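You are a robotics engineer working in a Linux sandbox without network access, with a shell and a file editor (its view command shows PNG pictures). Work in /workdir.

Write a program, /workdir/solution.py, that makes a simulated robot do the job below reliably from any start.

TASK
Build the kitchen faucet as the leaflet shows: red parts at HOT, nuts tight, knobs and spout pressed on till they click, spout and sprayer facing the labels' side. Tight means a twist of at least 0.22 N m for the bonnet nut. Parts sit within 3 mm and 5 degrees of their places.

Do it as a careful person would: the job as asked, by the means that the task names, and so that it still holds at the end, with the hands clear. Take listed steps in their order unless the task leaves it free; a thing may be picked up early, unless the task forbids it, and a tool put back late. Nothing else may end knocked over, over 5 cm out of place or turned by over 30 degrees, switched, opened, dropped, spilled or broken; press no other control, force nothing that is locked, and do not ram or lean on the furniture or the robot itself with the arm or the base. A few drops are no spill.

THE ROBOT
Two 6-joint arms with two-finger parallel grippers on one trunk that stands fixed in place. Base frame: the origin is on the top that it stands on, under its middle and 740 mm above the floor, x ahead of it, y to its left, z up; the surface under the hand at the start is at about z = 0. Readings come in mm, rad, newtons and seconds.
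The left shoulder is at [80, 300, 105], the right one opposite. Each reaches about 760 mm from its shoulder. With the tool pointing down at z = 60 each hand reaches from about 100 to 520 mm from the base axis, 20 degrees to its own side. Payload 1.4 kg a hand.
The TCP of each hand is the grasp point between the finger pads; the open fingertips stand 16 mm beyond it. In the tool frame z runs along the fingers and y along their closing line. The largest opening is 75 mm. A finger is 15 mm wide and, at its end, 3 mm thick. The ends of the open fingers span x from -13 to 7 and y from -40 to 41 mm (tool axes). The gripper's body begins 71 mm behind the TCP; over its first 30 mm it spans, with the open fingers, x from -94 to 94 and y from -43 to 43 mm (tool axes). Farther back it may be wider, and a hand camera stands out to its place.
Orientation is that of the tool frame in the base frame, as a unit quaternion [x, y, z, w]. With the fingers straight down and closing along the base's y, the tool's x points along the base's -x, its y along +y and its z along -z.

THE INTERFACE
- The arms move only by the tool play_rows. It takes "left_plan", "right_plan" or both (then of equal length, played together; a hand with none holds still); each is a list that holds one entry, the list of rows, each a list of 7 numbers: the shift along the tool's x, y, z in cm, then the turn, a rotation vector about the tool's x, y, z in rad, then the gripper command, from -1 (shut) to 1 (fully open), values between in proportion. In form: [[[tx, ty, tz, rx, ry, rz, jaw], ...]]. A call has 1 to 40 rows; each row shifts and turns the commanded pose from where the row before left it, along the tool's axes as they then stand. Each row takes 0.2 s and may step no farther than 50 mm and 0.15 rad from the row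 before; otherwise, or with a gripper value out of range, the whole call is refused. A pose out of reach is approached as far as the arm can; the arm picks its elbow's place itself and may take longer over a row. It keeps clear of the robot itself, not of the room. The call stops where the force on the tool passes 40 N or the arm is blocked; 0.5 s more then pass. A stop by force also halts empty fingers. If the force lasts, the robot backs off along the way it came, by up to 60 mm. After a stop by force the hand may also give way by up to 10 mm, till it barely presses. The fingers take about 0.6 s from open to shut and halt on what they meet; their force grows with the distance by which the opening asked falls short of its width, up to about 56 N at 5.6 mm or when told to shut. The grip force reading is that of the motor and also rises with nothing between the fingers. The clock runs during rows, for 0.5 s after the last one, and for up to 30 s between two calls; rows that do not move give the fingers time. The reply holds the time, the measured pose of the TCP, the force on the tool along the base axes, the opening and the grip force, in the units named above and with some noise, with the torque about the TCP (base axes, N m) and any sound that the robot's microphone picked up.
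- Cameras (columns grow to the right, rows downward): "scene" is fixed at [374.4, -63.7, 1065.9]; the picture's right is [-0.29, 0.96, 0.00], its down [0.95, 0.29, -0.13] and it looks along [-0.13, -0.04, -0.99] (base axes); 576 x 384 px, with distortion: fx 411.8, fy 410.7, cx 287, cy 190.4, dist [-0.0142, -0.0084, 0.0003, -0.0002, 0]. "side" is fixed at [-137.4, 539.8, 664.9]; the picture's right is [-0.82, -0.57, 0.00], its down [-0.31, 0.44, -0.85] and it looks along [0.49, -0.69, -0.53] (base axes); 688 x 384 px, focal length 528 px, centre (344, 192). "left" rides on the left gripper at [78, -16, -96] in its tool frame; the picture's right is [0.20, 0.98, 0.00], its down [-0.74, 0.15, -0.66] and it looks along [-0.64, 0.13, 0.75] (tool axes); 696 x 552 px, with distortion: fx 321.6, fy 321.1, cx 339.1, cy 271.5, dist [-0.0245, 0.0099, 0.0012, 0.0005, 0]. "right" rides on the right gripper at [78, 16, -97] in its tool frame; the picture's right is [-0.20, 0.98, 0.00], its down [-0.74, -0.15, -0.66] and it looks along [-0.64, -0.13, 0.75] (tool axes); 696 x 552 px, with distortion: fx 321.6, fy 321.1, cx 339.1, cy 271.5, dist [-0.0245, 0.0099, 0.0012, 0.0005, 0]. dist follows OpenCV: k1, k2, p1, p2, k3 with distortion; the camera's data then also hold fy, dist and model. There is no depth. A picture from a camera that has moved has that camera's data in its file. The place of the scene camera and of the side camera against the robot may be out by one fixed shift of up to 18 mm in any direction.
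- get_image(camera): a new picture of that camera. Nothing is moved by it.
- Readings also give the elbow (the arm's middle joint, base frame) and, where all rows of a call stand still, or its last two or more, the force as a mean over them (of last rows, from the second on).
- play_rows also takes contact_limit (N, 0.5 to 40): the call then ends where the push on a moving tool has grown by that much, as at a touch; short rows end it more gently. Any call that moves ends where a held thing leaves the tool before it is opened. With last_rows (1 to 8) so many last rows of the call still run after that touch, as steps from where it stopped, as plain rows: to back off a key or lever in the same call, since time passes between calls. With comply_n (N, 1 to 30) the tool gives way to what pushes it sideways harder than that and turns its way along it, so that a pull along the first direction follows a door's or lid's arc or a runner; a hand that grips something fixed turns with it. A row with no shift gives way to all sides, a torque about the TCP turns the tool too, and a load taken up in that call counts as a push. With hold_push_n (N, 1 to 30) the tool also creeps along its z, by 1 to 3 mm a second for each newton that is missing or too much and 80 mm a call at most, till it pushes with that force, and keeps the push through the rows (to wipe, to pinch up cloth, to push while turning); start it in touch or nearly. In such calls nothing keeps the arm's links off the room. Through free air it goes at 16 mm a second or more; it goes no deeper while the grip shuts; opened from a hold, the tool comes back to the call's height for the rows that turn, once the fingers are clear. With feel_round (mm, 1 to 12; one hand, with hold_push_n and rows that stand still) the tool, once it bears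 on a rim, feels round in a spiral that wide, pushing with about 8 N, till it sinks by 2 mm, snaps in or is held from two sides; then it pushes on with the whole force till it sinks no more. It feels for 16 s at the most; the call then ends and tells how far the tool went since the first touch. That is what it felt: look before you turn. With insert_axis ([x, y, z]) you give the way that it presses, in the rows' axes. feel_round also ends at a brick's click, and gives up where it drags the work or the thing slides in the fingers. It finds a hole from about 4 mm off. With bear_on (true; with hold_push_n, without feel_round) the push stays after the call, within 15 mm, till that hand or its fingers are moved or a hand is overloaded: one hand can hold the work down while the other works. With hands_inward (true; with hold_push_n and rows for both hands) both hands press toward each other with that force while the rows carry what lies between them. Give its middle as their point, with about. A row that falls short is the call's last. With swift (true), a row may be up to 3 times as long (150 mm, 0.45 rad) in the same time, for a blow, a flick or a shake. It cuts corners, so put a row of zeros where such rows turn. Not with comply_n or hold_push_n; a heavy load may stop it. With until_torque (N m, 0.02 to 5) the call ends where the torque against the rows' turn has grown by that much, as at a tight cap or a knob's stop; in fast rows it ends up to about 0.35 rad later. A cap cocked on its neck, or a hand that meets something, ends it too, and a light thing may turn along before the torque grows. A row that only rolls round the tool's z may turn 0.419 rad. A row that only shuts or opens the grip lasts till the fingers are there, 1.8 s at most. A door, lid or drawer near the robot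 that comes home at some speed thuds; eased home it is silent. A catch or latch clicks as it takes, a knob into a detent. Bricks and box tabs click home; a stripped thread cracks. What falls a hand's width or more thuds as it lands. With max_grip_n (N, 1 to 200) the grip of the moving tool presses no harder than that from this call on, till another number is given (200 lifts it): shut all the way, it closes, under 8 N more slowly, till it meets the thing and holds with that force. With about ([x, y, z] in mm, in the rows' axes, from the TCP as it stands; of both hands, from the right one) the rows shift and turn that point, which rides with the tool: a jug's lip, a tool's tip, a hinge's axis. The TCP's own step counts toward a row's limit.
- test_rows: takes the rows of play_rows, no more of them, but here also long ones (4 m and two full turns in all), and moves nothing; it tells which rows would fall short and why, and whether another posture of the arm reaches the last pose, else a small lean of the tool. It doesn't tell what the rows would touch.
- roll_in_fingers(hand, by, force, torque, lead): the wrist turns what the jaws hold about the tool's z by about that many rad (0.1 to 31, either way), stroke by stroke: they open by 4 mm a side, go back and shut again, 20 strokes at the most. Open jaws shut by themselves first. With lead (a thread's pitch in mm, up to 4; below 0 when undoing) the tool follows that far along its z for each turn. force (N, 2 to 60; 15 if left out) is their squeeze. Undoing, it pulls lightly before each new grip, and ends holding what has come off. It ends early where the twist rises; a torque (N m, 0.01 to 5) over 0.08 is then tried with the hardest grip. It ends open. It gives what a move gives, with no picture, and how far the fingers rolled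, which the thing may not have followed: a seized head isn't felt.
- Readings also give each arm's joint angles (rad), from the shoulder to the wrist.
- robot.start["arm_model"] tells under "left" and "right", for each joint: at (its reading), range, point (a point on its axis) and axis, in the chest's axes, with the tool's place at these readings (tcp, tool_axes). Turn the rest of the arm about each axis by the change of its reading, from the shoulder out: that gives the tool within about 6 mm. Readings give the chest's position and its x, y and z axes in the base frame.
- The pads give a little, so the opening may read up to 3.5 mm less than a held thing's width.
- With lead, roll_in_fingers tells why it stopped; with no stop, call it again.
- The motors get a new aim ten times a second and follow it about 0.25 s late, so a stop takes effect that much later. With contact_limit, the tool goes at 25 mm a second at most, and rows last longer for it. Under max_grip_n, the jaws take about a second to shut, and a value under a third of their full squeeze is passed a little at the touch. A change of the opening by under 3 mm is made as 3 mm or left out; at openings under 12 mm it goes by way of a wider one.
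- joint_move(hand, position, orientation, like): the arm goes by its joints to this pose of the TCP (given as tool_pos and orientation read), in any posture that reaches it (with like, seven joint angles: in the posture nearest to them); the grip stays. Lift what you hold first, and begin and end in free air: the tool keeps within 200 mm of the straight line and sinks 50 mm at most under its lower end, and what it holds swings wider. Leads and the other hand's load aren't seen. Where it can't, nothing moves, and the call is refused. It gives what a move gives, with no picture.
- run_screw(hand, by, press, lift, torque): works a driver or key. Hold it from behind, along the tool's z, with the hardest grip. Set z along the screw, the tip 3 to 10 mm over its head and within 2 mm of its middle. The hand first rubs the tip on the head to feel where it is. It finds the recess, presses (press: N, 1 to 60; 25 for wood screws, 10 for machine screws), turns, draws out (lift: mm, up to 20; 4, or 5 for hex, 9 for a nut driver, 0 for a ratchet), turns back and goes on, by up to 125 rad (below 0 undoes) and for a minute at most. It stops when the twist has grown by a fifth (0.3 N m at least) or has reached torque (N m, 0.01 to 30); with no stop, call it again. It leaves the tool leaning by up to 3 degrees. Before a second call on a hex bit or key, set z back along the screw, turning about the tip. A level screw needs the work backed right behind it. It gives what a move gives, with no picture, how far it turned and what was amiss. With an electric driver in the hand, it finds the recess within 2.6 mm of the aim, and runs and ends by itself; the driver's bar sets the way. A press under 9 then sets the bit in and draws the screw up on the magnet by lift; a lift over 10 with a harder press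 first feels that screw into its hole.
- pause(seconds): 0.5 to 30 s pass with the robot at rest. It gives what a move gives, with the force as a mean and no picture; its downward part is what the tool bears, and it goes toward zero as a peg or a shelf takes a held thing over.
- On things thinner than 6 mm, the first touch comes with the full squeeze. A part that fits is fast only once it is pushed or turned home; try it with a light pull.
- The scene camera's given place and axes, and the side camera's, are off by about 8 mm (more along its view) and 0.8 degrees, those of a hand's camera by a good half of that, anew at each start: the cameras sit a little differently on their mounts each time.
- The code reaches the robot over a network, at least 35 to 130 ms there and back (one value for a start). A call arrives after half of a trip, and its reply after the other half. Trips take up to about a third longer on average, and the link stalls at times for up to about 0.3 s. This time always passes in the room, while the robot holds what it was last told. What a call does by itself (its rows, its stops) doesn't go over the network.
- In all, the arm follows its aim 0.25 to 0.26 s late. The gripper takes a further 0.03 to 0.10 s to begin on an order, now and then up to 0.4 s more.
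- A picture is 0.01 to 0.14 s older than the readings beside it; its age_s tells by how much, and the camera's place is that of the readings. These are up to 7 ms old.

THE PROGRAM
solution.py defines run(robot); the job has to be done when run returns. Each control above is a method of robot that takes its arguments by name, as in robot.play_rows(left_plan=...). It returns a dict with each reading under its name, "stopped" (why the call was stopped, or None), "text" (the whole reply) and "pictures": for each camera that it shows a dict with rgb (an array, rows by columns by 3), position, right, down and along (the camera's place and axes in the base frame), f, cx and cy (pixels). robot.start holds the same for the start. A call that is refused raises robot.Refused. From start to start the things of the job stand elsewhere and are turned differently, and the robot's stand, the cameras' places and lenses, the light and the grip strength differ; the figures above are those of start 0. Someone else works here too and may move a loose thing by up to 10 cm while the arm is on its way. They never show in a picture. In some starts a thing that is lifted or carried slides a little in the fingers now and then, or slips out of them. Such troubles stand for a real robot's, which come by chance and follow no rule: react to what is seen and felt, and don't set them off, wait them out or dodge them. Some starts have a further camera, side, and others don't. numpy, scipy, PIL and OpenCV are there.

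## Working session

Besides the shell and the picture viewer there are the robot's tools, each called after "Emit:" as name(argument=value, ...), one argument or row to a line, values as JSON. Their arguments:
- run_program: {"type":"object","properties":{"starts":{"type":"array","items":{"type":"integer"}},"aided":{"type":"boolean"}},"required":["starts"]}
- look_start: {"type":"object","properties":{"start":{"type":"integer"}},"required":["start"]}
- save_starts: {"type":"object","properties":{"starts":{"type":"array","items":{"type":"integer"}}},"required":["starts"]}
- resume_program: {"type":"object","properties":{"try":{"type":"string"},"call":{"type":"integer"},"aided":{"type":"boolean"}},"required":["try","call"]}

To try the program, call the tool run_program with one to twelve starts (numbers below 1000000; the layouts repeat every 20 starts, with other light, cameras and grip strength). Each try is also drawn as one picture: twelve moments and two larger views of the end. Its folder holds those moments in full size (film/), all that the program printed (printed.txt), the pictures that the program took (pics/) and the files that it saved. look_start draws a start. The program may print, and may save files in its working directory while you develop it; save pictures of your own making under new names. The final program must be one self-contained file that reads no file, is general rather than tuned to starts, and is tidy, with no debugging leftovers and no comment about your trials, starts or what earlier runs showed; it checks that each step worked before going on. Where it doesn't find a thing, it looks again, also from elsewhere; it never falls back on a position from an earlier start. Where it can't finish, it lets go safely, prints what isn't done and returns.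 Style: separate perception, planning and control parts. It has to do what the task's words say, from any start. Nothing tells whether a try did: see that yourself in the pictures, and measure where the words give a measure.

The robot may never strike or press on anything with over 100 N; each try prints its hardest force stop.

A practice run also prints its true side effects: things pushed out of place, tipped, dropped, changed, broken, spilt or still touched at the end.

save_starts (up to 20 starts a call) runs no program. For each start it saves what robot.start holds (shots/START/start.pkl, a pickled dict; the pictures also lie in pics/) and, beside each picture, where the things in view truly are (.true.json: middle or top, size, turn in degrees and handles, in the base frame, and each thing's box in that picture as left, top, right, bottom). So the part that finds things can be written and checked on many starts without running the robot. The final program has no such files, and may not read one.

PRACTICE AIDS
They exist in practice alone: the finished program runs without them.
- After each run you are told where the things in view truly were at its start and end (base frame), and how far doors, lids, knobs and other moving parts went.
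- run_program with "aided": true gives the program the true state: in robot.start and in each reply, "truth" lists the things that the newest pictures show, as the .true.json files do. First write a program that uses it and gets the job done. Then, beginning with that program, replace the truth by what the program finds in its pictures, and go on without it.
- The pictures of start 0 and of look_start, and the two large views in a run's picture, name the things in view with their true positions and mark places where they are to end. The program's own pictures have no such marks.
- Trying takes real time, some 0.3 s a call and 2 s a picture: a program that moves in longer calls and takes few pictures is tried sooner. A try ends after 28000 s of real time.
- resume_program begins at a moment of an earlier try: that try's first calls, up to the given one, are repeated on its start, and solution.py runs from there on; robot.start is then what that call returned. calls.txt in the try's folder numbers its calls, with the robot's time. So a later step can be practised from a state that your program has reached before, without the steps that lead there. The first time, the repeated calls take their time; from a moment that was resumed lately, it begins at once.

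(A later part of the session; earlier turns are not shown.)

Emit:
run_program(
  starts=[3,4,6,7,8,9],
)

```text
start 3: the program ran to its end; ended at 1231 s after 642 calls; force stops 0; side effects: none; picture: runs/033_start3/film.png
truly, at the start (base frame, mm): deck plate middle [183.0, -95.0, 13.0], turned -136.0 degrees; red cartridge middle [355.0, 224.0, 27.0], turned 99.0 degrees; blue cartridge middle [210.0, 213.0, 27.0], turned -21.0 degrees; spout ring middle [195.0, -291.0, 8.0], turned 132.0 degrees; side sprayer middle [289.0, -357.0, 60.0], turned 148.0 degrees; bonnet nut middle [274.0, 262.0, 6.0], turned 23.0 degrees; red knob middle [316.0, 120.0, 19.0], turned 88.0 degrees; bonnet nut middle [191.0, 156.0, 6.0], turned -161.0 degrees; blue knob middle [440.0, 251.0, 19.0], turned 20.0 degrees; spout middle [387.0, -250.0, 100.0], turned -178.0 degrees; parts holder middle [334.0, -313.0, 15.0], turned -88.0 degrees; panel cover middle [295.0, 395.0, 30.0], turned -180.0 degrees; cover rest middle [295.0, 395.0, 9.0], turned -90.0 degrees; faucet leaflet middle [564.0, -47.0, 133.0], turned -90.0 degrees; panel leaflet middle [564.0, 670.0, 133.0], turned -90.0 degrees
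truly, at the end (base frame, mm): deck plate middle [325.0, -45.0, 58.0], turned -90.0 degrees; red cartridge middle [325.0, 56.0, 80.0], turned 90.0 degrees; blue cartridge middle [325.0, -146.0, 80.0], turned -91.0 degrees; spout ring middle [325.0, -45.0, 78.0], turned 57.0 degrees; side sprayer middle [320.0, -217.0, 89.0], turned -90.0 degrees; bonnet nut middle [325.0, 57.0, 77.0], turned -105.0 degrees; red knob middle [325.0, 56.0, 107.0], turned -175.0 degrees; bonnet nut middle [325.0, -147.0, 77.0], turned -123.0 degrees; blue knob middle [325.0, -146.0, 107.0], turned 53.0 degrees; spout middle [266.0, -45.0, 149.0], turned -90.0 degrees; panel cover middle [295.0, 395.0, 30.0], turned -180.0 degrees; cover rest middle [295.0, 395.0, 9.0], turned -90.0 degrees
DONE surveys 3 | seat deck plate: the deck plate is stuck | seat blue knob: the blue knob is not where it was

start 4: the program ran to its end; ended at 1056 s after 548 calls; force stops 0; side effects: none; picture: runs/033_start4/film.png
truly, at the start (base frame, mm): deck plate middle [186.0, -126.0, 13.0], turned 61.0 degrees; red cartridge middle [281.0, 165.0, 27.0], turned -110.0 degrees; blue cartridge middle [319.0, -43.0, 27.0], turned -164.0 degrees; spout ring middle [209.0, -350.0, 8.0], turned 57.0 degrees; side sprayer middle [426.0, -404.0, 60.0], turned -112.0 degrees; bonnet nut middle [251.0, 93.0, 6.0], turned -44.0 degrees; red knob middle [403.0, 141.0, 19.0], turned -180.0 degrees; bonnet nut middle [349.0, 272.0, 6.0], turned 161.0 degrees; blue knob middle [446.0, 242.0, 19.0], turned 42.0 degrees; spout middle [451.0, -272.0, 101.0], turned 173.0 degrees; parts holder middle [388.0, -325.0, 15.0], turned -97.0 degrees; panel cover middle [345.0, 395.0, 30.0],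 turned -180.0 degrees; cover rest middle [345.0, 395.0, 9.0], turned -90.0 degrees; faucet leaflet middle [607.0, -90.0, 133.0], turned -90.0 degrees; panel leaflet middle [614.0, 670.0, 133.0], turned -90.0 degrees
truly, at the end (base frame, mm): deck plate middle [375.0, -44.0, 58.0], turned 90.0 degrees; red cartridge middle [375.0, 57.0, 80.0], turned -90.0 degrees; blue cartridge middle [375.0, -147.0, 80.0], turned -91.0 degrees; spout ring middle [375.0, -45.0, 78.0], turned 42.0 degrees; side sprayer middle [369.0, -217.0, 89.0], turned -90.0 degrees; bonnet nut middle [375.0, -147.0, 77.0], turned -121.0 degrees; red knob middle [375.0, 57.0, 107.0], turned -126.0 degrees; bonnet nut middle [375.0, 57.0, 77.0], turned 12.0 degrees; blue knob middle [375.0, -147.0, 107.0], turned -1.0 degrees; spout middle [316.0, -46.0, 149.0], turned -89.0 degrees; panel cover middle [345.0, 395.0, 30.0], turned -180.0 degrees; cover rest middle [345.0, 395.0, 9.0], turned -90.0 degrees
DONE surveys 1 |

start 6: the program ran to its end; ended at 1179 s after 618 calls; force stops 0; side effects: none; picture: runs/033_start6/film.png
truly, at the start (base frame, mm): deck plate middle [255.0, -90.0, 13.0], turned -91.0 degrees; red cartridge middle [136.0, -14.0, 27.0], turned 162.0 degrees; blue cartridge middle [312.0, -138.0, 27.0], turned 3.0 degrees; spout ring middle [156.0, -229.0, 8.0], turned 108.0 degrees; side sprayer middle [271.0, -384.0, 66.0], turned -12.0 degrees; bonnet nut middle [277.0, 113.0, 6.0], turned 63.0 degrees; red knob middle [350.0, 92.0, 19.0], turned -63.0 degrees; bonnet nut middle [359.0, 214.0, 6.0], turned 15.0 degrees; blue knob middle [438.0, 207.0, 19.0], turned -39.0 degrees; spout middle [359.0, -287.0, 101.0], turned -162.0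 degrees; panel cover middle [345.0, 345.0, 30.0], turned -180.0 degrees; cover rest middle [345.0, 345.0, 9.0], turned -90.0 degrees; faucet leaflet middle [569.0, -179.0, 133.0], turned -96.0 degrees; parts holder middle [325.0, -362.0, 15.0], turned -72.0 degrees; panel leaflet middle [614.0, 620.0, 133.0], turned -90.0 degrees
truly, at the end (base frame, mm): deck plate middle [375.0, -94.0, 58.0], turned -90.0 degrees; red cartridge middle [375.0, 7.0, 80.0], turned -93.0 degrees; blue cartridge middle [375.0, -197.0, 80.0], turned -91.0 degrees; spout ring middle [156.0, -229.0, 8.0], turned 108.0 degrees; side sprayer middle [271.0, -384.0, 66.0], turned -12.0 degrees; bonnet nut middle [375.0, -197.0, 77.0], turned 124.0 degrees; red knob middle [375.0, 7.0, 107.0], turned -33.0 degrees; bonnet nut middle [375.0, 7.0, 77.0], turned -14.0 degrees; blue knob middle [484.0, 87.0, 23.0], turned 14.0 degrees; spout middle [359.0, -287.0, 101.0], turned -162.0 degrees; parts holder middle [325.0, -362.0, 15.0], turned -72.0 degrees; panel cover middle [345.0, 345.0, 30.0], turned -180.0 degrees
FAILED at 9 surveys 7 | seat bonnet nut: stopped in row 10 (left hand): the held thing left the tool; the commanded pose is now the me | seat blue knob: stopped in row 5 (left hand): the held thing left the tool; the commanded pose is now the meas | seat blue knob: the blue knob is not to be seen | seat blue knob: the blue knob is not to be seen | seat blue knob: the blue knob is not to be seen | seat blue knob: the blue knob is not to be seen | seat blue knob: the blue knob is not to be seen

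start 7: the program ran to its end; ended at 1315 s after 719 calls; force stops 0; side effects: none; picture: runs/033_start7/film.png
truly, at the start (base frame, mm): deck plate middle [230.0, -209.0, 13.0], turned 64.0 degrees; red cartridge middle [431.0, -298.0, 27.0], turned 175.0 degrees; blue cartridge middle [162.0, 53.0, 27.0], turned -27.0 degrees; spout ring middle [73.0, -462.0, 8.0], turned -96.0 degrees; side sprayer middle [424.0, -627.0, 60.0], turned -159.0 degrees; bonnet nut middle [109.0, -97.0, 6.0], turned 112.0 degrees; red knob middle [355.0, -42.0, 19.0], turned -84.0 degrees; bonnet nut middle [266.0, -2.0, 6.0], turned 82.0 degrees; blue knob middle [491.0, -58.0, 19.0], turned 115.0 degrees; spout middle [374.0, -484.0, 101.0], turned 173.0 degrees; panel cover middle [345.0, 145.0, 30.0], turned -180.0 degrees; cover rest middle [345.0, 145.0, 9.0], turned -90.0 degrees; faucet leaflet middle [614.0, -325.0, 133.0], turned -90.0 degrees; panel leaflet middle [614.0, 420.0, 133.0], turned -90.0 degrees; parts holder middle [312.0, -537.0, 15.0], turned -97.0 degrees
truly, at the end (base frame, mm): deck plate middle [375.0, -294.0, 58.0], turned 90.0 degrees; red cartridge middle [375.0, -193.0, 80.0], turned 87.0 degrees; blue cartridge middle [375.0, -397.0, 80.0], turned -93.0 degrees; spout ring middle [375.0, -295.0, 78.0], turned -65.0 degrees; side sprayer middle [369.0, -468.0, 89.0], turned -90.0 degrees; bonnet nut middle [375.0, -397.0, 77.0], turned 19.0 degrees; red knob middle [375.0, -193.0, 108.0], turned 172.0 degrees; blue knob middle [375.0, -397.0, 107.0], turned 26.0 degrees; spout middle [316.0, -295.0, 149.0], turned -90.0 degrees; parts holder middle [311.0, -538.0, 15.0], turned -97.0 degrees
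DONE surveys 5 | seat deck plate: the deck plate is not where it was | seat red cartridge: the red cartridge slid in the fingers | seat red cartridge: stopped in row 15 (right hand): the held thing left the tool; the commanded pose is now th | seat bonnet nut: stopped in row 1 (right hand): the held thing left the tool; the commanded pose is now the me | seat bonnet nut: stopped in row 4 (right hand): the held thing left the tool; the commanded pose is now the me | seat blue knob: the blue knob slid in the fingers

start 8: the program ran to its end; ended at 1076 s after 570 calls; force stops 0; side effects: none; picture: runs/033_start8/film.png
truly, at the start (base frame, mm): deck plate middle [245.0, -21.0, 13.0], turned -124.0 degrees; red cartridge middle [419.0, 163.0, 27.0], turned 114.0 degrees; blue cartridge middle [445.0, -38.0, 27.0], turned 103.0 degrees; spout ring middle [213.0, -196.0, 8.0], turned -169.0 degrees; side sprayer middle [222.0, -293.0, 60.0], turned -175.0 degrees; bonnet nut middle [203.0, 143.0, 6.0], turned 111.0 degrees; red knob middle [232.0, 211.0, 19.0], turned 168.0 degrees; bonnet nut middle [304.0, 299.0, 6.0], turned 98.0 degrees; blue knob middle [600.0, 267.0, 19.0], turned 137.0 degrees; spout middle [440.0, -218.0, 101.0], turned -173.0 degrees; parts holder middle [393.0, -285.0, 15.0], turned -83.0 degrees; panel cover middle [345.0, 445.0, 30.0], turned -180.0 degrees; cover rest middle [345.0, 445.0, 9.0], turned -90.0 degrees; faucet leaflet middle [613.0, -15.0, 133.0], turned -89.0 degrees
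truly, at the end (base frame, mm): deck plate middle [374.0, 6.0, 58.0], turned -90.0 degrees; red cartridge middle [375.0, 107.0, 80.0], turned -93.0 degrees; blue cartridge middle [375.0, -97.0, 80.0], turned 88.0 degrees; spout ring middle [375.0, 5.0, 78.0], turned 55.0 degrees; side sprayer middle [369.0, -167.0, 89.0], turned -89.0 degrees; bonnet nut middle [375.0, -97.0, 77.0], turned 128.0 degrees; red knob middle [375.0, 107.0, 107.0], turned 48.0 degrees; bonnet nut middle [375.0, 107.0, 77.0], turned 90.0 degrees; blue knob middle [375.0, -97.0, 107.0], turned 139.0 degrees; spout middle [316.0, 4.0, 149.0], turned -89.0 degrees; panel cover middle [345.0, 445.0, 30.0], turned -180.0 degrees; cover rest middle [345.0, 445.0, 9.0], turned -90.0 degrees
DONE surveys 1 |

start 9: the program ran to its end; ended at 1219 s after 664 calls; force stops 0; side effects: none; picture: runs/033_start9/film.png
truly, at the start (base frame, mm): deck plate middle [252.0, -92.0, 13.0], turned -86.0 degrees; red cartridge middle [142.0, 152.0, 27.0], turned 33.0 degrees; blue cartridge middle [140.0, -129.0, 27.0], turned 132.0 degrees; spout ring middle [148.0, -210.0, 8.0], turned -169.0 degrees; side sprayer middle [247.0, -361.0, 60.0], turned 171.0 degrees; bonnet nut middle [259.0, 83.0, 6.0], turned -98.0 degrees; red knob middle [372.0, 122.0, 19.0], turned 8.0 degrees; bonnet nut middle [486.0, 163.0, 6.0], turned 136.0 degrees; blue knob middle [516.0, 240.0, 19.0], turned 180.0 degrees; spout middle [346.0, -284.0, 100.0], turned 157.0 degrees; panel cover middle [345.0, 345.0, 30.0], turned -180.0 degrees; cover rest middle [345.0, 345.0, 9.0], turned -90.0 degrees; faucet leaflet middle [559.0, -182.0, 133.0], turned -95.0 degrees; parts holder middle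 [272.0, -318.0, 15.0], turned -114.0 degrees; panel leaflet middle [614.0, 620.0, 133.0], turned -90.0 degrees
truly, at the end (base frame, mm): deck plate middle [375.0, -96.0, 58.0], turned -90.0 degrees; red cartridge middle [375.0, 6.0, 80.0], turned -93.0 degrees; blue cartridge middle [375.0, -197.0, 80.0], turned -92.0 degrees; spout ring middle [375.0, -94.0, 78.0], turned -94.0 degrees; side sprayer middle [370.0, -267.0, 89.0], turned -90.0 degrees; bonnet nut middle [375.0, -197.0, 77.0], turned -133.0 degrees; red knob middle [375.0, 6.0, 107.0], turned 83.0 degrees; bonnet nut middle [375.0, 7.0, 77.0], turned -164.0 degrees; blue knob middle [375.0, -197.0, 107.0], turned 103.0 degrees; spout middle [316.0, -95.0, 149.0], turned -90.0 degrees; parts holder middle [271.0, -318.0, 15.0], turned -114.0 degrees; panel cover middle [345.0, 345.0, 30.0], turned -180.0 degrees
DONE surveys 2 |
```

```bash
cd /workdir && wc -l src/*.py && ls runs | tail -20
```

```text
    16 src/00_head.py
   102 src/10_geometry.py
   200 src/15_solids.py
    68 src/20_kit.py
   171 src/22_arm_model.py
   110 src/30_view.py
   142 src/32_belief.py
   279 src/34_world.py
   232 src/36_find.py
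   123 src/45_parts.py
   187 src/50_plan.py
   176 src/60_arm.py
   479 src/70_job.py
  2285 total
031_start10
031_start11
031_start12
031_start3
031_start4
031_start5
031_start6
031_start7
031_start8
031_start9
032_start0
032_start11
032_start12
032_start6
033_start3
033_start4
033_start6
033_start7
033_start8
033_start9
```

```bash
cd /workdir && cat src/70_job.py
```

```text
# ======================================================================================
# Control: looking, taking and setting down
# ======================================================================================

class Placing:
    """A held part and the pose on a parent that it is to reach."""

    def __init__(self, world, part, parent, goal):
        self.world, self.part, self.parent, self.goal = world, part, parent, goal

    def offset(self, unknowns=None):
        """Where the part is, seen from its goal."""
        return (inverse(self.world.frame(self.parent, unknowns) @ self.goal) @ self.world.frame(self.part, unknowns))[:3, 3]

    def tool(self, height, aside=np.zeros(3), turned=np.eye(4)):
        """The tool's pose that has the part so high over its goal."""
        return pose(aside + height * UP) @ self.world.frame(self.parent) @ self.goal @ turned @ inverse(self.world.seat(self.part))

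    def search(self):
        """Places to try, beside the goal: a camera is least sure along its line of sight."""
        ahead = unit((self.world.frame(self.part) - self.world.camera(self.world.postures[self.part.parent]))[:3, 3] * [1, 1, 0])
        pattern = np.array([(0, 0), (0, 0), (1, 0), (-1, 0), (0, 1), (0, -1), (2, 0), (-2, 0)])
        return 1.8 * pattern @ [ahead, np.cross(UP, ahead)]

    def entered(self):
        """Whether the part, where it came to rest, is in its seat or on the rim; either says more about where it is."""
        height, entry = self.offset()[2], self.part.entry
        inside = height < max(entry - 6, entry / 2)
        if inside:
            self.world.belief.learn(lambda x: self.offset(x)[:2], np.zeros(2), 0.5)
        elif height < entry + 6:
            self.world.belief.learn(lambda x: self.offset(x)[2:], np.array([entry]), 0.5)
        return inside

    def rocking(self, size, rise=0.0):
        """Poses of the tool that rock the part about its axis and a little across it, rising by so much."""
        angles, reach = np.linspace(0, 2 * np.pi, 10 + 8 * size), np.linalg.norm(self.part.points[:, :2], axis=1).max()
        turns = size * np.c_[0.01 * np.sin(2 * angles), 0.01 * np.sin(3 * angles), 1.5 / reach * np.sin(angles)]
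        heights = self.offset()[2] + np.linspace(0, rise, len(turns))
        return [self.tool(height, turned=spin(*vector)) for height, vector in zip(heights, turns)]


class Handler:
    """Moves parts with whichever arm suits, one arm at a time."""
    HOLD_DOUBT = np.array([1.2, 0.5, 1.2, 1.2 * DEG, 2 * DEG, 1.5 * DEG])

    def __init__(self, robot, kit):
        self.world, self.kit = World(robot.start), kit
        self.arms = {hand: Arm(robot, self.world, hand) for hand in HANDS}
        self.finder, self.planner = Finder(self.world, kit), Planner(self.world)
        self.surveys, self.stale, self.seated = 0, True, set()

    def travel(self, arm, goal, opening=None):
        opening = arm.opening if opening is None else opening
        postures, rooms = zip(*Space(self.world, arm.hand).route(goal, max(arm.gap(), opening)))
        if min(rooms) < -6:
            raise Mishap("there is no free way")
        arm.opening = opening
        arm.follow(postures, [np.clip(15 + room, 15, 45) for room in rooms])

    def park(self, hand):
        if np.abs(self.world.joints(hand) - parked(hand)).max() > 0.1:
            self.travel(self.arms[hand], parked(hand), None if self.world.held_by(hand) else FULL_GAP)

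    def use(self, hand):
        self.park(OTHER[hand])
        return self.arms[hand]

    def survey(self):
        """Looks over the whole table with both hands' cameras."""
        views, first = [], self.surveys == 0
        for hand in sorted(HANDS, key=lambda hand: np.abs(self.world.joints(hand) - parked(hand)).max() < 0.1):
            arm, postures, pictures = self.arms[hand], survey_postures(hand, self.surveys), []
            if first:
                arm.follow(raised(hand, self.world.joints(hand), (80, 160, 230)))
            else:
                self.travel(arm, postures[0], FULL_GAP)
            for posture in postures:
                arm.follow([posture])
                pictures.append(arm.picture())
            if first:
                self.world.measure_mount(hand, pictures)
            views += [self.world.view(hand, picture) for picture in pictures]
        self.finder.take_stock(views)
        self.surveys, self.stale = self.surveys + 1, False

    def watch(self, arm, focus=None):
        """Takes a picture and measures what is held, what is near the hand, and the thing of interest."""
        world, view, held = self.world, arm.look(), self.world.held_by(arm.hand)
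        if held:
            self.check_hold(arm, view, held)
        for thing in sorted(world.things, key=lambda thing: (thing is not self.kit.body, thing.parent is None)):
            near = thing.shape.distance(carry(inverse(world.frame(thing)), arm.pose()[None, :3, 3]), 200)[0] < 170
            if near and thing not in (held, focus) and world.sight(view, thing) > 0.2:
                loose = thing.parent is None and thing is not self.kit.body
                if loose:
                    world.belief.loosen(thing, doubt(1, 0, 0, 1))
                fit = world.measure(view, thing)
                self.stale |= loose and fit.share > 0.6 and fit.support < 0.35
        if focus:
            spreads = (doubt(0.3, 0.5, 0.3, 2), doubt(2, 4, 2, 10)) if focus.parent else (doubt(2, 0, 0, 2), doubt(12, 0.5, 0.5, 15))
            if not self.refit(view, focus, spreads) and focus not in self.seated and world.sight(view, focus) > 0.15:
                self.stale = True
                raise Mishap(f"the {focus.name} is not where it was")
        return view

    def refit(self, view, thing, spreads):
        """Measures a thing that may have moved; tells whether it was found."""
        found = self.world.follow(view, thing, spreads)
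        if found and thing in self.kit.keyed and thing.parent is not self.kit.body and self.world.better_yaw(view, thing):
            self.world.follow(view, thing, [spreads[0] + doubt(0, 0, 0, 3)])
        return found

    def check_hold(self, arm, view, part):
        """Measures how a part sits in the fingers: it may have slid, or swung about their closing line."""
        if abs(arm.gap() - part.width) > 6:
            raise Mishap(f"the {part.name} has left the fingers")
        wide = self.HOLD_DOUBT * [4, 1, 4, 1, 3, 2]
        if not self.refit(view, part, (self.HOLD_DOUBT / 2, wide, wide * [2, 1, 2, 2, 1.5, 1.5])):
            hold = self.world.seat(part)
            frames = [spin(y=angle) @ hold for angle in np.arange(-48, 49, 12) * DEG]
            if not locate(self.world, part, frames, wide, [view], Finder.LEAST, arm.hand):
                self.world.put(part, hold, self.HOLD_DOUBT, arm.hand)

    def over(self, arm, part, tool):
        """Postures that lead straight up from a pose of the tool until the fingers are clear of a part."""
        top = carry(self.world.frame(part), part.points)[:, 2].max()
        height = max(top + 18 - carry(tool, FINGER_TIP)[2], 30)
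        return raised(arm.hand, arm.readings_for(tool), np.linspace(0, height, int(height / 30) + 2)[1:])

    def reach(self, part, plan, place=None):
        """Brings the open jaws round a part as a plan chooses; the plan is made anew after each look from above."""
        def target():
            return (place() if place else self.world.frame(part)) @ part.approaches[choice.grip]

        def turn_from(tool):
            return np.linalg.norm(difference(target(), tool)[3:])

        choice = plan()
        for number in range(4):
            if not np.isfinite(choice.cost):
                break
            arm = self.use(choice.hand)
            self.travel(arm, self.over(arm, part, target())[-1], part.opening)
            self.watch(arm, part)
            before, choice = target(), plan()
            if not np.isfinite(choice.cost) or choice.hand != arm.hand or (number < 2 and turn_from(before) > 35 * DEG):
                continue
            way = self.over(arm, part, target())
            self.travel(arm, way[-1])
            for joints in way[-2::-1]:
                arm.line(self.world.tool(Posture(arm.hand, joints)))
            hover, before = self.world.tool(Posture(arm.hand, way[0])) @ inverse(target()), target()
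            arm.settle(hover @ target(), 1.5)
            self.watch(arm, part)
            if turn_from(before) > 15 * DEG:
                choice = plan()
                continue
            arm.settle(hover @ target(), 1.2)
            self.planner.shunned.append((arm.hand, part, target()))
            if arm.feel_to(target()) > 5:
                raise Mishap(f"the fingers met something at the {part.name}")
            return arm, choice
        raise Mishap(f"no hand gets at the {part.name}")

    def close_on(self, arm, part, force=200.0):
        arm.set_opening(0, force)
        if abs(arm.gap() - part.width) > 4:
            raise Mishap(f"the jaws missed the {part.name}")

    def take(self, part, plan):
        """Grips a part; from then on it rides with the hand."""
        arm, choice = self.reach(part, plan)
        self.close_on(arm, part)
        hold = inverse(arm.pose()) @ self.world.frame(part)
        self.world.put(part, shift(y=-(hold @ part.grips[choice.grip])[1, 3]) @ hold, self.HOLD_DOUBT, arm.hand)
        return arm, choice

    def lift(self, arm, part, parent):
        """Lifts a part that stood on a parent; from under an edge it is first drawn out. Tells whether it came."""
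        way, start = np.zeros(3) if parent else Space(self.world, arm.hand).way_out(part), arm.pose()
        if way.any() and not arm.drag(way):
            return False
        arm.borne, tip = part.weight, carry(inverse(self.world.seat(part)), FINGER_TIP)
        arm.line(pose(way + (part.clear if parent else part.rise) * UP) @ start, 6.0)
        self.watch(arm)
        if np.linalg.norm(carry(self.world.seat(part), tip) - FINGER_TIP) > 6:
            raise Mishap(f"the {part.name} slid in the fingers")
        return True

    def draw_out(self, arm, part):
        """Rocks a part up out of its hole; the light holder comes along while it cants. Tells whether it came alone."""
        world, holder = self.world, self.kit.holder
        placing = Placing(world, part, None, pose(world.frame(part)[:3, 3]) @ spin(z=heading(world.frame(part))))
        stood, arm.borne = holder in world.things and world.frame(holder), part.weight
        for size in (2, 3, 4):
            for rise in (8, 14):
                arm.trace(placing.rocking(size, rise))
            arm.line(placing.tool(part.clear + 4), 6.0)
            view = self.watch(arm)
            if stood is False or not self.refit(view, holder, (doubt(3, 0.3, 0.3, 3), doubt(6, 18, 3, 6))):
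                return True
            risen = carry(world.frame(holder), holder.points)[:, 2].min() > 6 or tilt(world.frame(holder)) > 6 * DEG
            if not risen:
                return True
            arm.feel_to(placing.tool(0))
            world.put(holder, stood, doubt(4, 0.1, 0.1, 4))
        return False

    def pick_up(self, part, plan):
        """Takes a part and lifts it clear of where it stood."""
        parent = part.parent
        arm, _ = self.take(part, plan)
        if not (self.lift(arm, part, parent) if part.stands else self.draw_out(arm, part)):
            self.let_go(arm, part, self.world.frame(part))
            raise Mishap(f"the {part.name} is stuck")
        return arm

    def set_down(self, arm, part, parent, goals, extra=0.0):
        """Lowers the held part into the handiest of some poses on a parent; gives that pose."""
        holds = inverse(self.world.seat(part))[None]
        costs = self.planner.placing_costs(arm.hand, part, holds, self.world.frame(parent) @ goals)[0] + extra
        if not np.isfinite(costs.min()):
            raise Mishap(f"the {part.name} can't be set down as it is held")
        placing = Placing(self.world, part, parent, goals[costs.argmin()])
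        self.travel(arm, raised(arm.hand, arm.readings_for(placing.tool(part.clear)), (0, 16))[-1])
        self.watch(arm)
        arm.line(placing.tool(part.clear if parent else 8))
        if not (self.insert(arm, placing) if parent else arm.feel_to(placing.tool(-2), 3.5) < 7):
            arm.line(placing.tool(part.clear))
            raise Mishap(f"the {part.name} does not go into its place")
        return placing.goal

    def insert(self, arm, placing):
        """Lines a part up by sight and lowers it; where it lands on the rim it is lifted and tried again nearby."""
        hover = placing.part.entry + 6
        for number, aside in enumerate(placing.search()):
            arm.line(placing.tool(hover, aside))
            for tolerance in (0.7,) if number else (1.5, 0.7):
                arm.settle(placing.tool(hover, aside), tolerance)
                self.watch(arm)
            arm.settle(placing.tool(hover, aside), 0.7)
            if np.linalg.norm(difference(arm.pose(), placing.tool(hover, aside)) * [1, 1, 0.3, 100, 100, 100]) > 8:
                break
            for size in range(4):
                if size:
                    arm.trace(placing.rocking(size), -5 * UP, until_torque=0.25)
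                arm.feel_to(placing.tool(-2, aside * (size == 0)), 3.5)
                self.watch(arm)
                if not placing.entered():
                    break
                if placing.offset()[2] < 2.4:
                    return True
        return False

    def let_go(self, arm, part, frame, parent=None):
        """Leaves the held part where it should now be on a parent, and looks at it as the fingers draw clear."""
        arm.borne = 0.0
        arm.bear_down(0.0)
        self.world.put(part, frame, doubt(1, 1.5, 1, 3) if parent else doubt(2, 0.3, 0.3, 3), parent)
        arm.set_opening(part.parting)
        way = self.over(arm, part, arm.pose())
        for number, joints in enumerate(way):
            arm.line(self.world.tool(Posture(arm.hand, joints)), 10.0)
            if number == 0:
                self.watch(arm, part)

    def put_away(self, arm, part, in_holder):
        """Gives the held part a safe place: a free hole of the holder, or a free spot of the table."""
        world, holder = self.world, self.kit.holder
        if in_holder and (holes := self.finder.holes()):
            goals = np.array([inverse(world.frame(holder)) @ hole @ spin(z=yaw) for hole in holes for yaw in YAWS])
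            goal = world.frame(holder) @ self.set_down(arm, part, holder, goals)
        else:
            goals = (self.planner.table_spots(part, 12, world.frame(part)[:2, 3])[:, None] @ part.turns).reshape(-1, 4, 4)
            goal = self.set_down(arm, part, None, goals, np.linalg.norm((goals - world.frame(part))[:, :3], axis=(1, 2)) / 200)
        self.let_go(arm, part, goal)

    def back_off(self, arm):
        """After a mishap: opens an empty hand a little, and lifts it straight out of wherever it is."""
        arm.borne = 0.0
        arm.bear_down(0.0)
        if arm.opening == 0:
            arm.set_opening(min(arm.gap() + 12, FULL_GAP))
        for joints in raised(arm.hand, self.world.joints(arm.hand), (20, 45)) if arm.pose()[2, 3] < 280 else ():
            arm.line(self.world.tool(Posture(arm.hand, joints)), 10.0)


def swung(axis, tool, angle, pace):
    """Poses that turn a tool about the z of a frame, by at most pace rad each."""
    angles = np.linspace(0, angle, int(np.ceil(abs(angle) / pace)) + 1)[1:]
    return [axis @ spin(z=yaw) @ inverse(axis) @ tool for yaw in angles]


# ======================================================================================
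# The job
# ======================================================================================

class Builder(Handler):
    """Goes through the leaflet's steps, checking each, and trying it again where it failed."""
    SNUG, TIGHT, TRIES = 0.15, 0.35, 6

    def __init__(self, robot):
        super().__init__(robot, Kit())
        self.depths = {}

    def offset(self, part):
        """How far a part is off its seat: across and up in mm, leaning and turned in rad."""
        error = inverse(self.world.frame(self.kit.body) @ part.seat) @ self.world.frame(part)
        yaw = wrap(heading(error), part.symmetry) if part.symmetry else 0.0
        return np.linalg.norm(error[:2, 3]), error[2, 3] + self.depths.get(part, 0.0), tilt(error), yaw

    def home(self, part):
        """The pose on the body that a part has if it sits right, turned as it is now."""
        yaw = heading(inverse(self.world.frame(self.kit.body)) @ self.world.frame(part))
        return part.seat @ shift(z=-self.depths.get(part, 0.0)) @ spin(z=yaw)

    def leave(self, arm, part):
        """Lets go of a part on its seat and checks that it sits right; from then on it serves as a landmark."""
        self.let_go(arm, part, self.home(part), self.kit.body)
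        across, up, lean, _ = self.offset(part)
        if across > 3 or abs(up) > 3.5 or lean > 5 * DEG:
            raise Mishap(f"the {part.name} does not sit right")
        self.world.put(part, self.home(part), doubt(0.4, 1, 0.5, 1.5), self.kit.body)
        self.seated.add(part)

    def seat(self, part):
        """Brings a part onto its seat; by way of the table if no hand can do that at once."""
        world, planner, body = self.world, self.planner, self.kit.body
        if part in self.depths:
            return
        goals, extra = part.seat @ part.turns, 0.0
        if not part.stands:
            goals, extra = part.seat @ np.array([spin(z=yaw) for yaw in YAWS]), (YAWS > 0) + 0.3 * np.abs(wrap(YAWS))

        def direct():
            return planner.carrying(part, world.frame(part), world.frame(body) @ goals, extra)

        if part.stands and direct().cost > 5:
            spots = planner.table_spots(part, 8, (240, 0))
            onward = np.repeat([planner.carrying(part, spot, world.frame(body) @ goals).cost for spot in spots], len(part.turns))
            spots = (spots[:, None] @ part.turns).reshape(-1, 4, 4)

            def relay():
                return planner.carrying(part, world.frame(part), spots, onward)

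            if len(spots) and relay().cost + 1 < direct().cost:
                arm = self.pick_up(part, relay)
                self.let_go(arm, part, self.set_down(arm, part, None, spots, onward))
        arm = self.pick_up(part, direct)
        arm.snapped = False
        self.set_down(arm, part, body, goals, extra)
        if arm.snapped:
            self.depths[part] = self.kit.SNAP_TRAVEL
        self.leave(arm, part)

    def face(self, part):
        """Swivels a seated part until it faces the labels' side."""
        for _ in range(6):
            if abs(self.offset(part)[3]) < 2.5 * DEG:
                return
            arm, choice = self.take(part, lambda: self.planner.turning(part, self.world.frame(part), -self.offset(part)[3]))
            arm.trace(swung(self.world.frame(part), arm.pose(), choice.goal, 0.08))
            self.leave(arm, part)
        raise Mishap(f"the {part.name} does not face the labels' side")

    def tighten(self, nut):
        """Screws a nut down, stroke by stroke: quickly in a light grip until it is snug, then slowly in a hard one."""
        def axis():
            return self.world.frame(self.kit.body) @ nut.seat @ shift(z=1.5 - self.kit.NUT_TRAVEL)

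        def go_back():
            arm.bear_down(0.0)
            arm.set_opening(nut.opening)
            turned = wrap(heading(inverse(axis()) @ arm.pose() @ inverse(start) @ axis()) - choice.goal / 2) + choice.goal / 2
            arm.trace(swung(axis(), start, turned, 0.13)[-2::-1] + [start])
            return abs(turned)

        self.world.belief.loosen(nut, doubt(0, 2, 0, 0))
        arm, choice = self.reach(nut, lambda: self.planner.turning(nut, axis(), -210 * DEG), axis)
        start, total, tight = axis() @ nut.grips[choice.grip], 0.0, False
        while total < 12 * np.pi and not tight:
            self.close_on(arm, nut, 25.0)
            snug = not arm.trace(swung(axis(), start, choice.goal, 0.11), -1.5 * UP, until_torque=self.SNUG)
            total += max(go_back(), 0.5)
            if snug:
                self.close_on(arm, nut)
                tight = not arm.trace(swung(axis(), start, max(choice.goal, -0.9), 0.025), -1.5 * UP, until_torque=self.TIGHT)
                total += go_back()
        self.depths[nut] = self.kit.NUT_TRAVEL
        self.leave(arm, nut)
        if not tight:
            raise Mishap("a bonnet nut does not get tight")

    def press(self, part):
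        """Presses a seated part down, harder and harder, until it clicks."""
        if part in self.depths:
            return
        arm, _ = self.take(part, lambda: self.planner.pressing(part))
        arm.snapped, start = False, arm.pose()
        for lift in (0, 6):
            if lift and not arm.snapped:
                arm.line(shift(z=lift) @ start, 3.0, 8 * UP)
                arm.line(start, 3.0)
            for push in np.linspace(0, PRESS, 6)[1:]:
                if not arm.snapped:
                    arm.bear_down(push)
            arm.bear_down(0.0)
        if arm.snapped:
            self.depths[part] = self.kit.SNAP_TRAVEL
        self.leave(arm, part)
        if part not in self.depths:
            raise Mishap(f"the {part.name} does not click")

    def steps(self):
        kit = self.kit
        return ([(self.seat, part) for part in (kit.plate, *kit.cartridges)]
                + [(step, nut) for nut in kit.nuts for step in (self.seat, self.tighten)]
                + [(step, part) for part in kit.knobs for step in (self.seat, self.press)]
                + [(self.seat, kit.ring), (self.seat, kit.spout), (self.face, kit.spout), (self.press, kit.spout),
                   (self.face, kit.spout), (self.seat, kit.sprayer), (self.face, kit.sprayer)])

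    def recover(self, last_resort=False):
        """Frees the hands after a mishap, without dropping what they hold."""
        for arm in self.arms.values():
            part = self.world.held_by(arm.hand)
            if part and part in self.seated:
                self.let_go(arm, part, self.home(part), self.kit.body)
            elif part and abs(arm.gap() - part.width) < 6:
                self.put_away(arm, part, not part.stands and not last_resort)
            else:
                if part:
                    self.world.forget(part)
                self.stale |= arm.pose()[2, 3] < 280
                self.back_off(arm)

    def attempt(self, step, part):
        """Does one step; after a mishap it frees the hands, looks round anew if need be, and tries again."""
        for number in range(self.TRIES):
            try:
                if number:
                    self.recover()
                if self.stale or part not in self.world.things:
                    self.survey()
                for thing in (self.kit.body, part):
                    if thing not in self.world.things:
                        self.stale = True
                        raise Mishap(f"the {thing.name} is not to be seen")
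                step(part)
                self.planner.shunned.clear()
                return True
            except Mishap as mishap:
                print(f"{step.__name__} {part.name}: {mishap}")
        return False

    def clear_away(self):
        """Frees the hands and parks them."""
        for number in range(self.TRIES):
            try:
                if any(self.world.held_by(hand) for hand in HANDS):
                    self.recover(number > 1)
                for hand in HANDS:
                    self.park(hand)
                return
            except Mishap as mishap:
                print(f"parking: {mishap}")

    def build(self):
        steps = self.steps()
        while steps and self.attempt(*steps[0]):
            steps.pop(0)
        self.clear_away()
        print("Not done: " + ", ".join(f"{step.__name__} {part.name}" for step, part in steps) if steps else "The faucet is built.")


def run(robot):
    Builder(robot).build()
```

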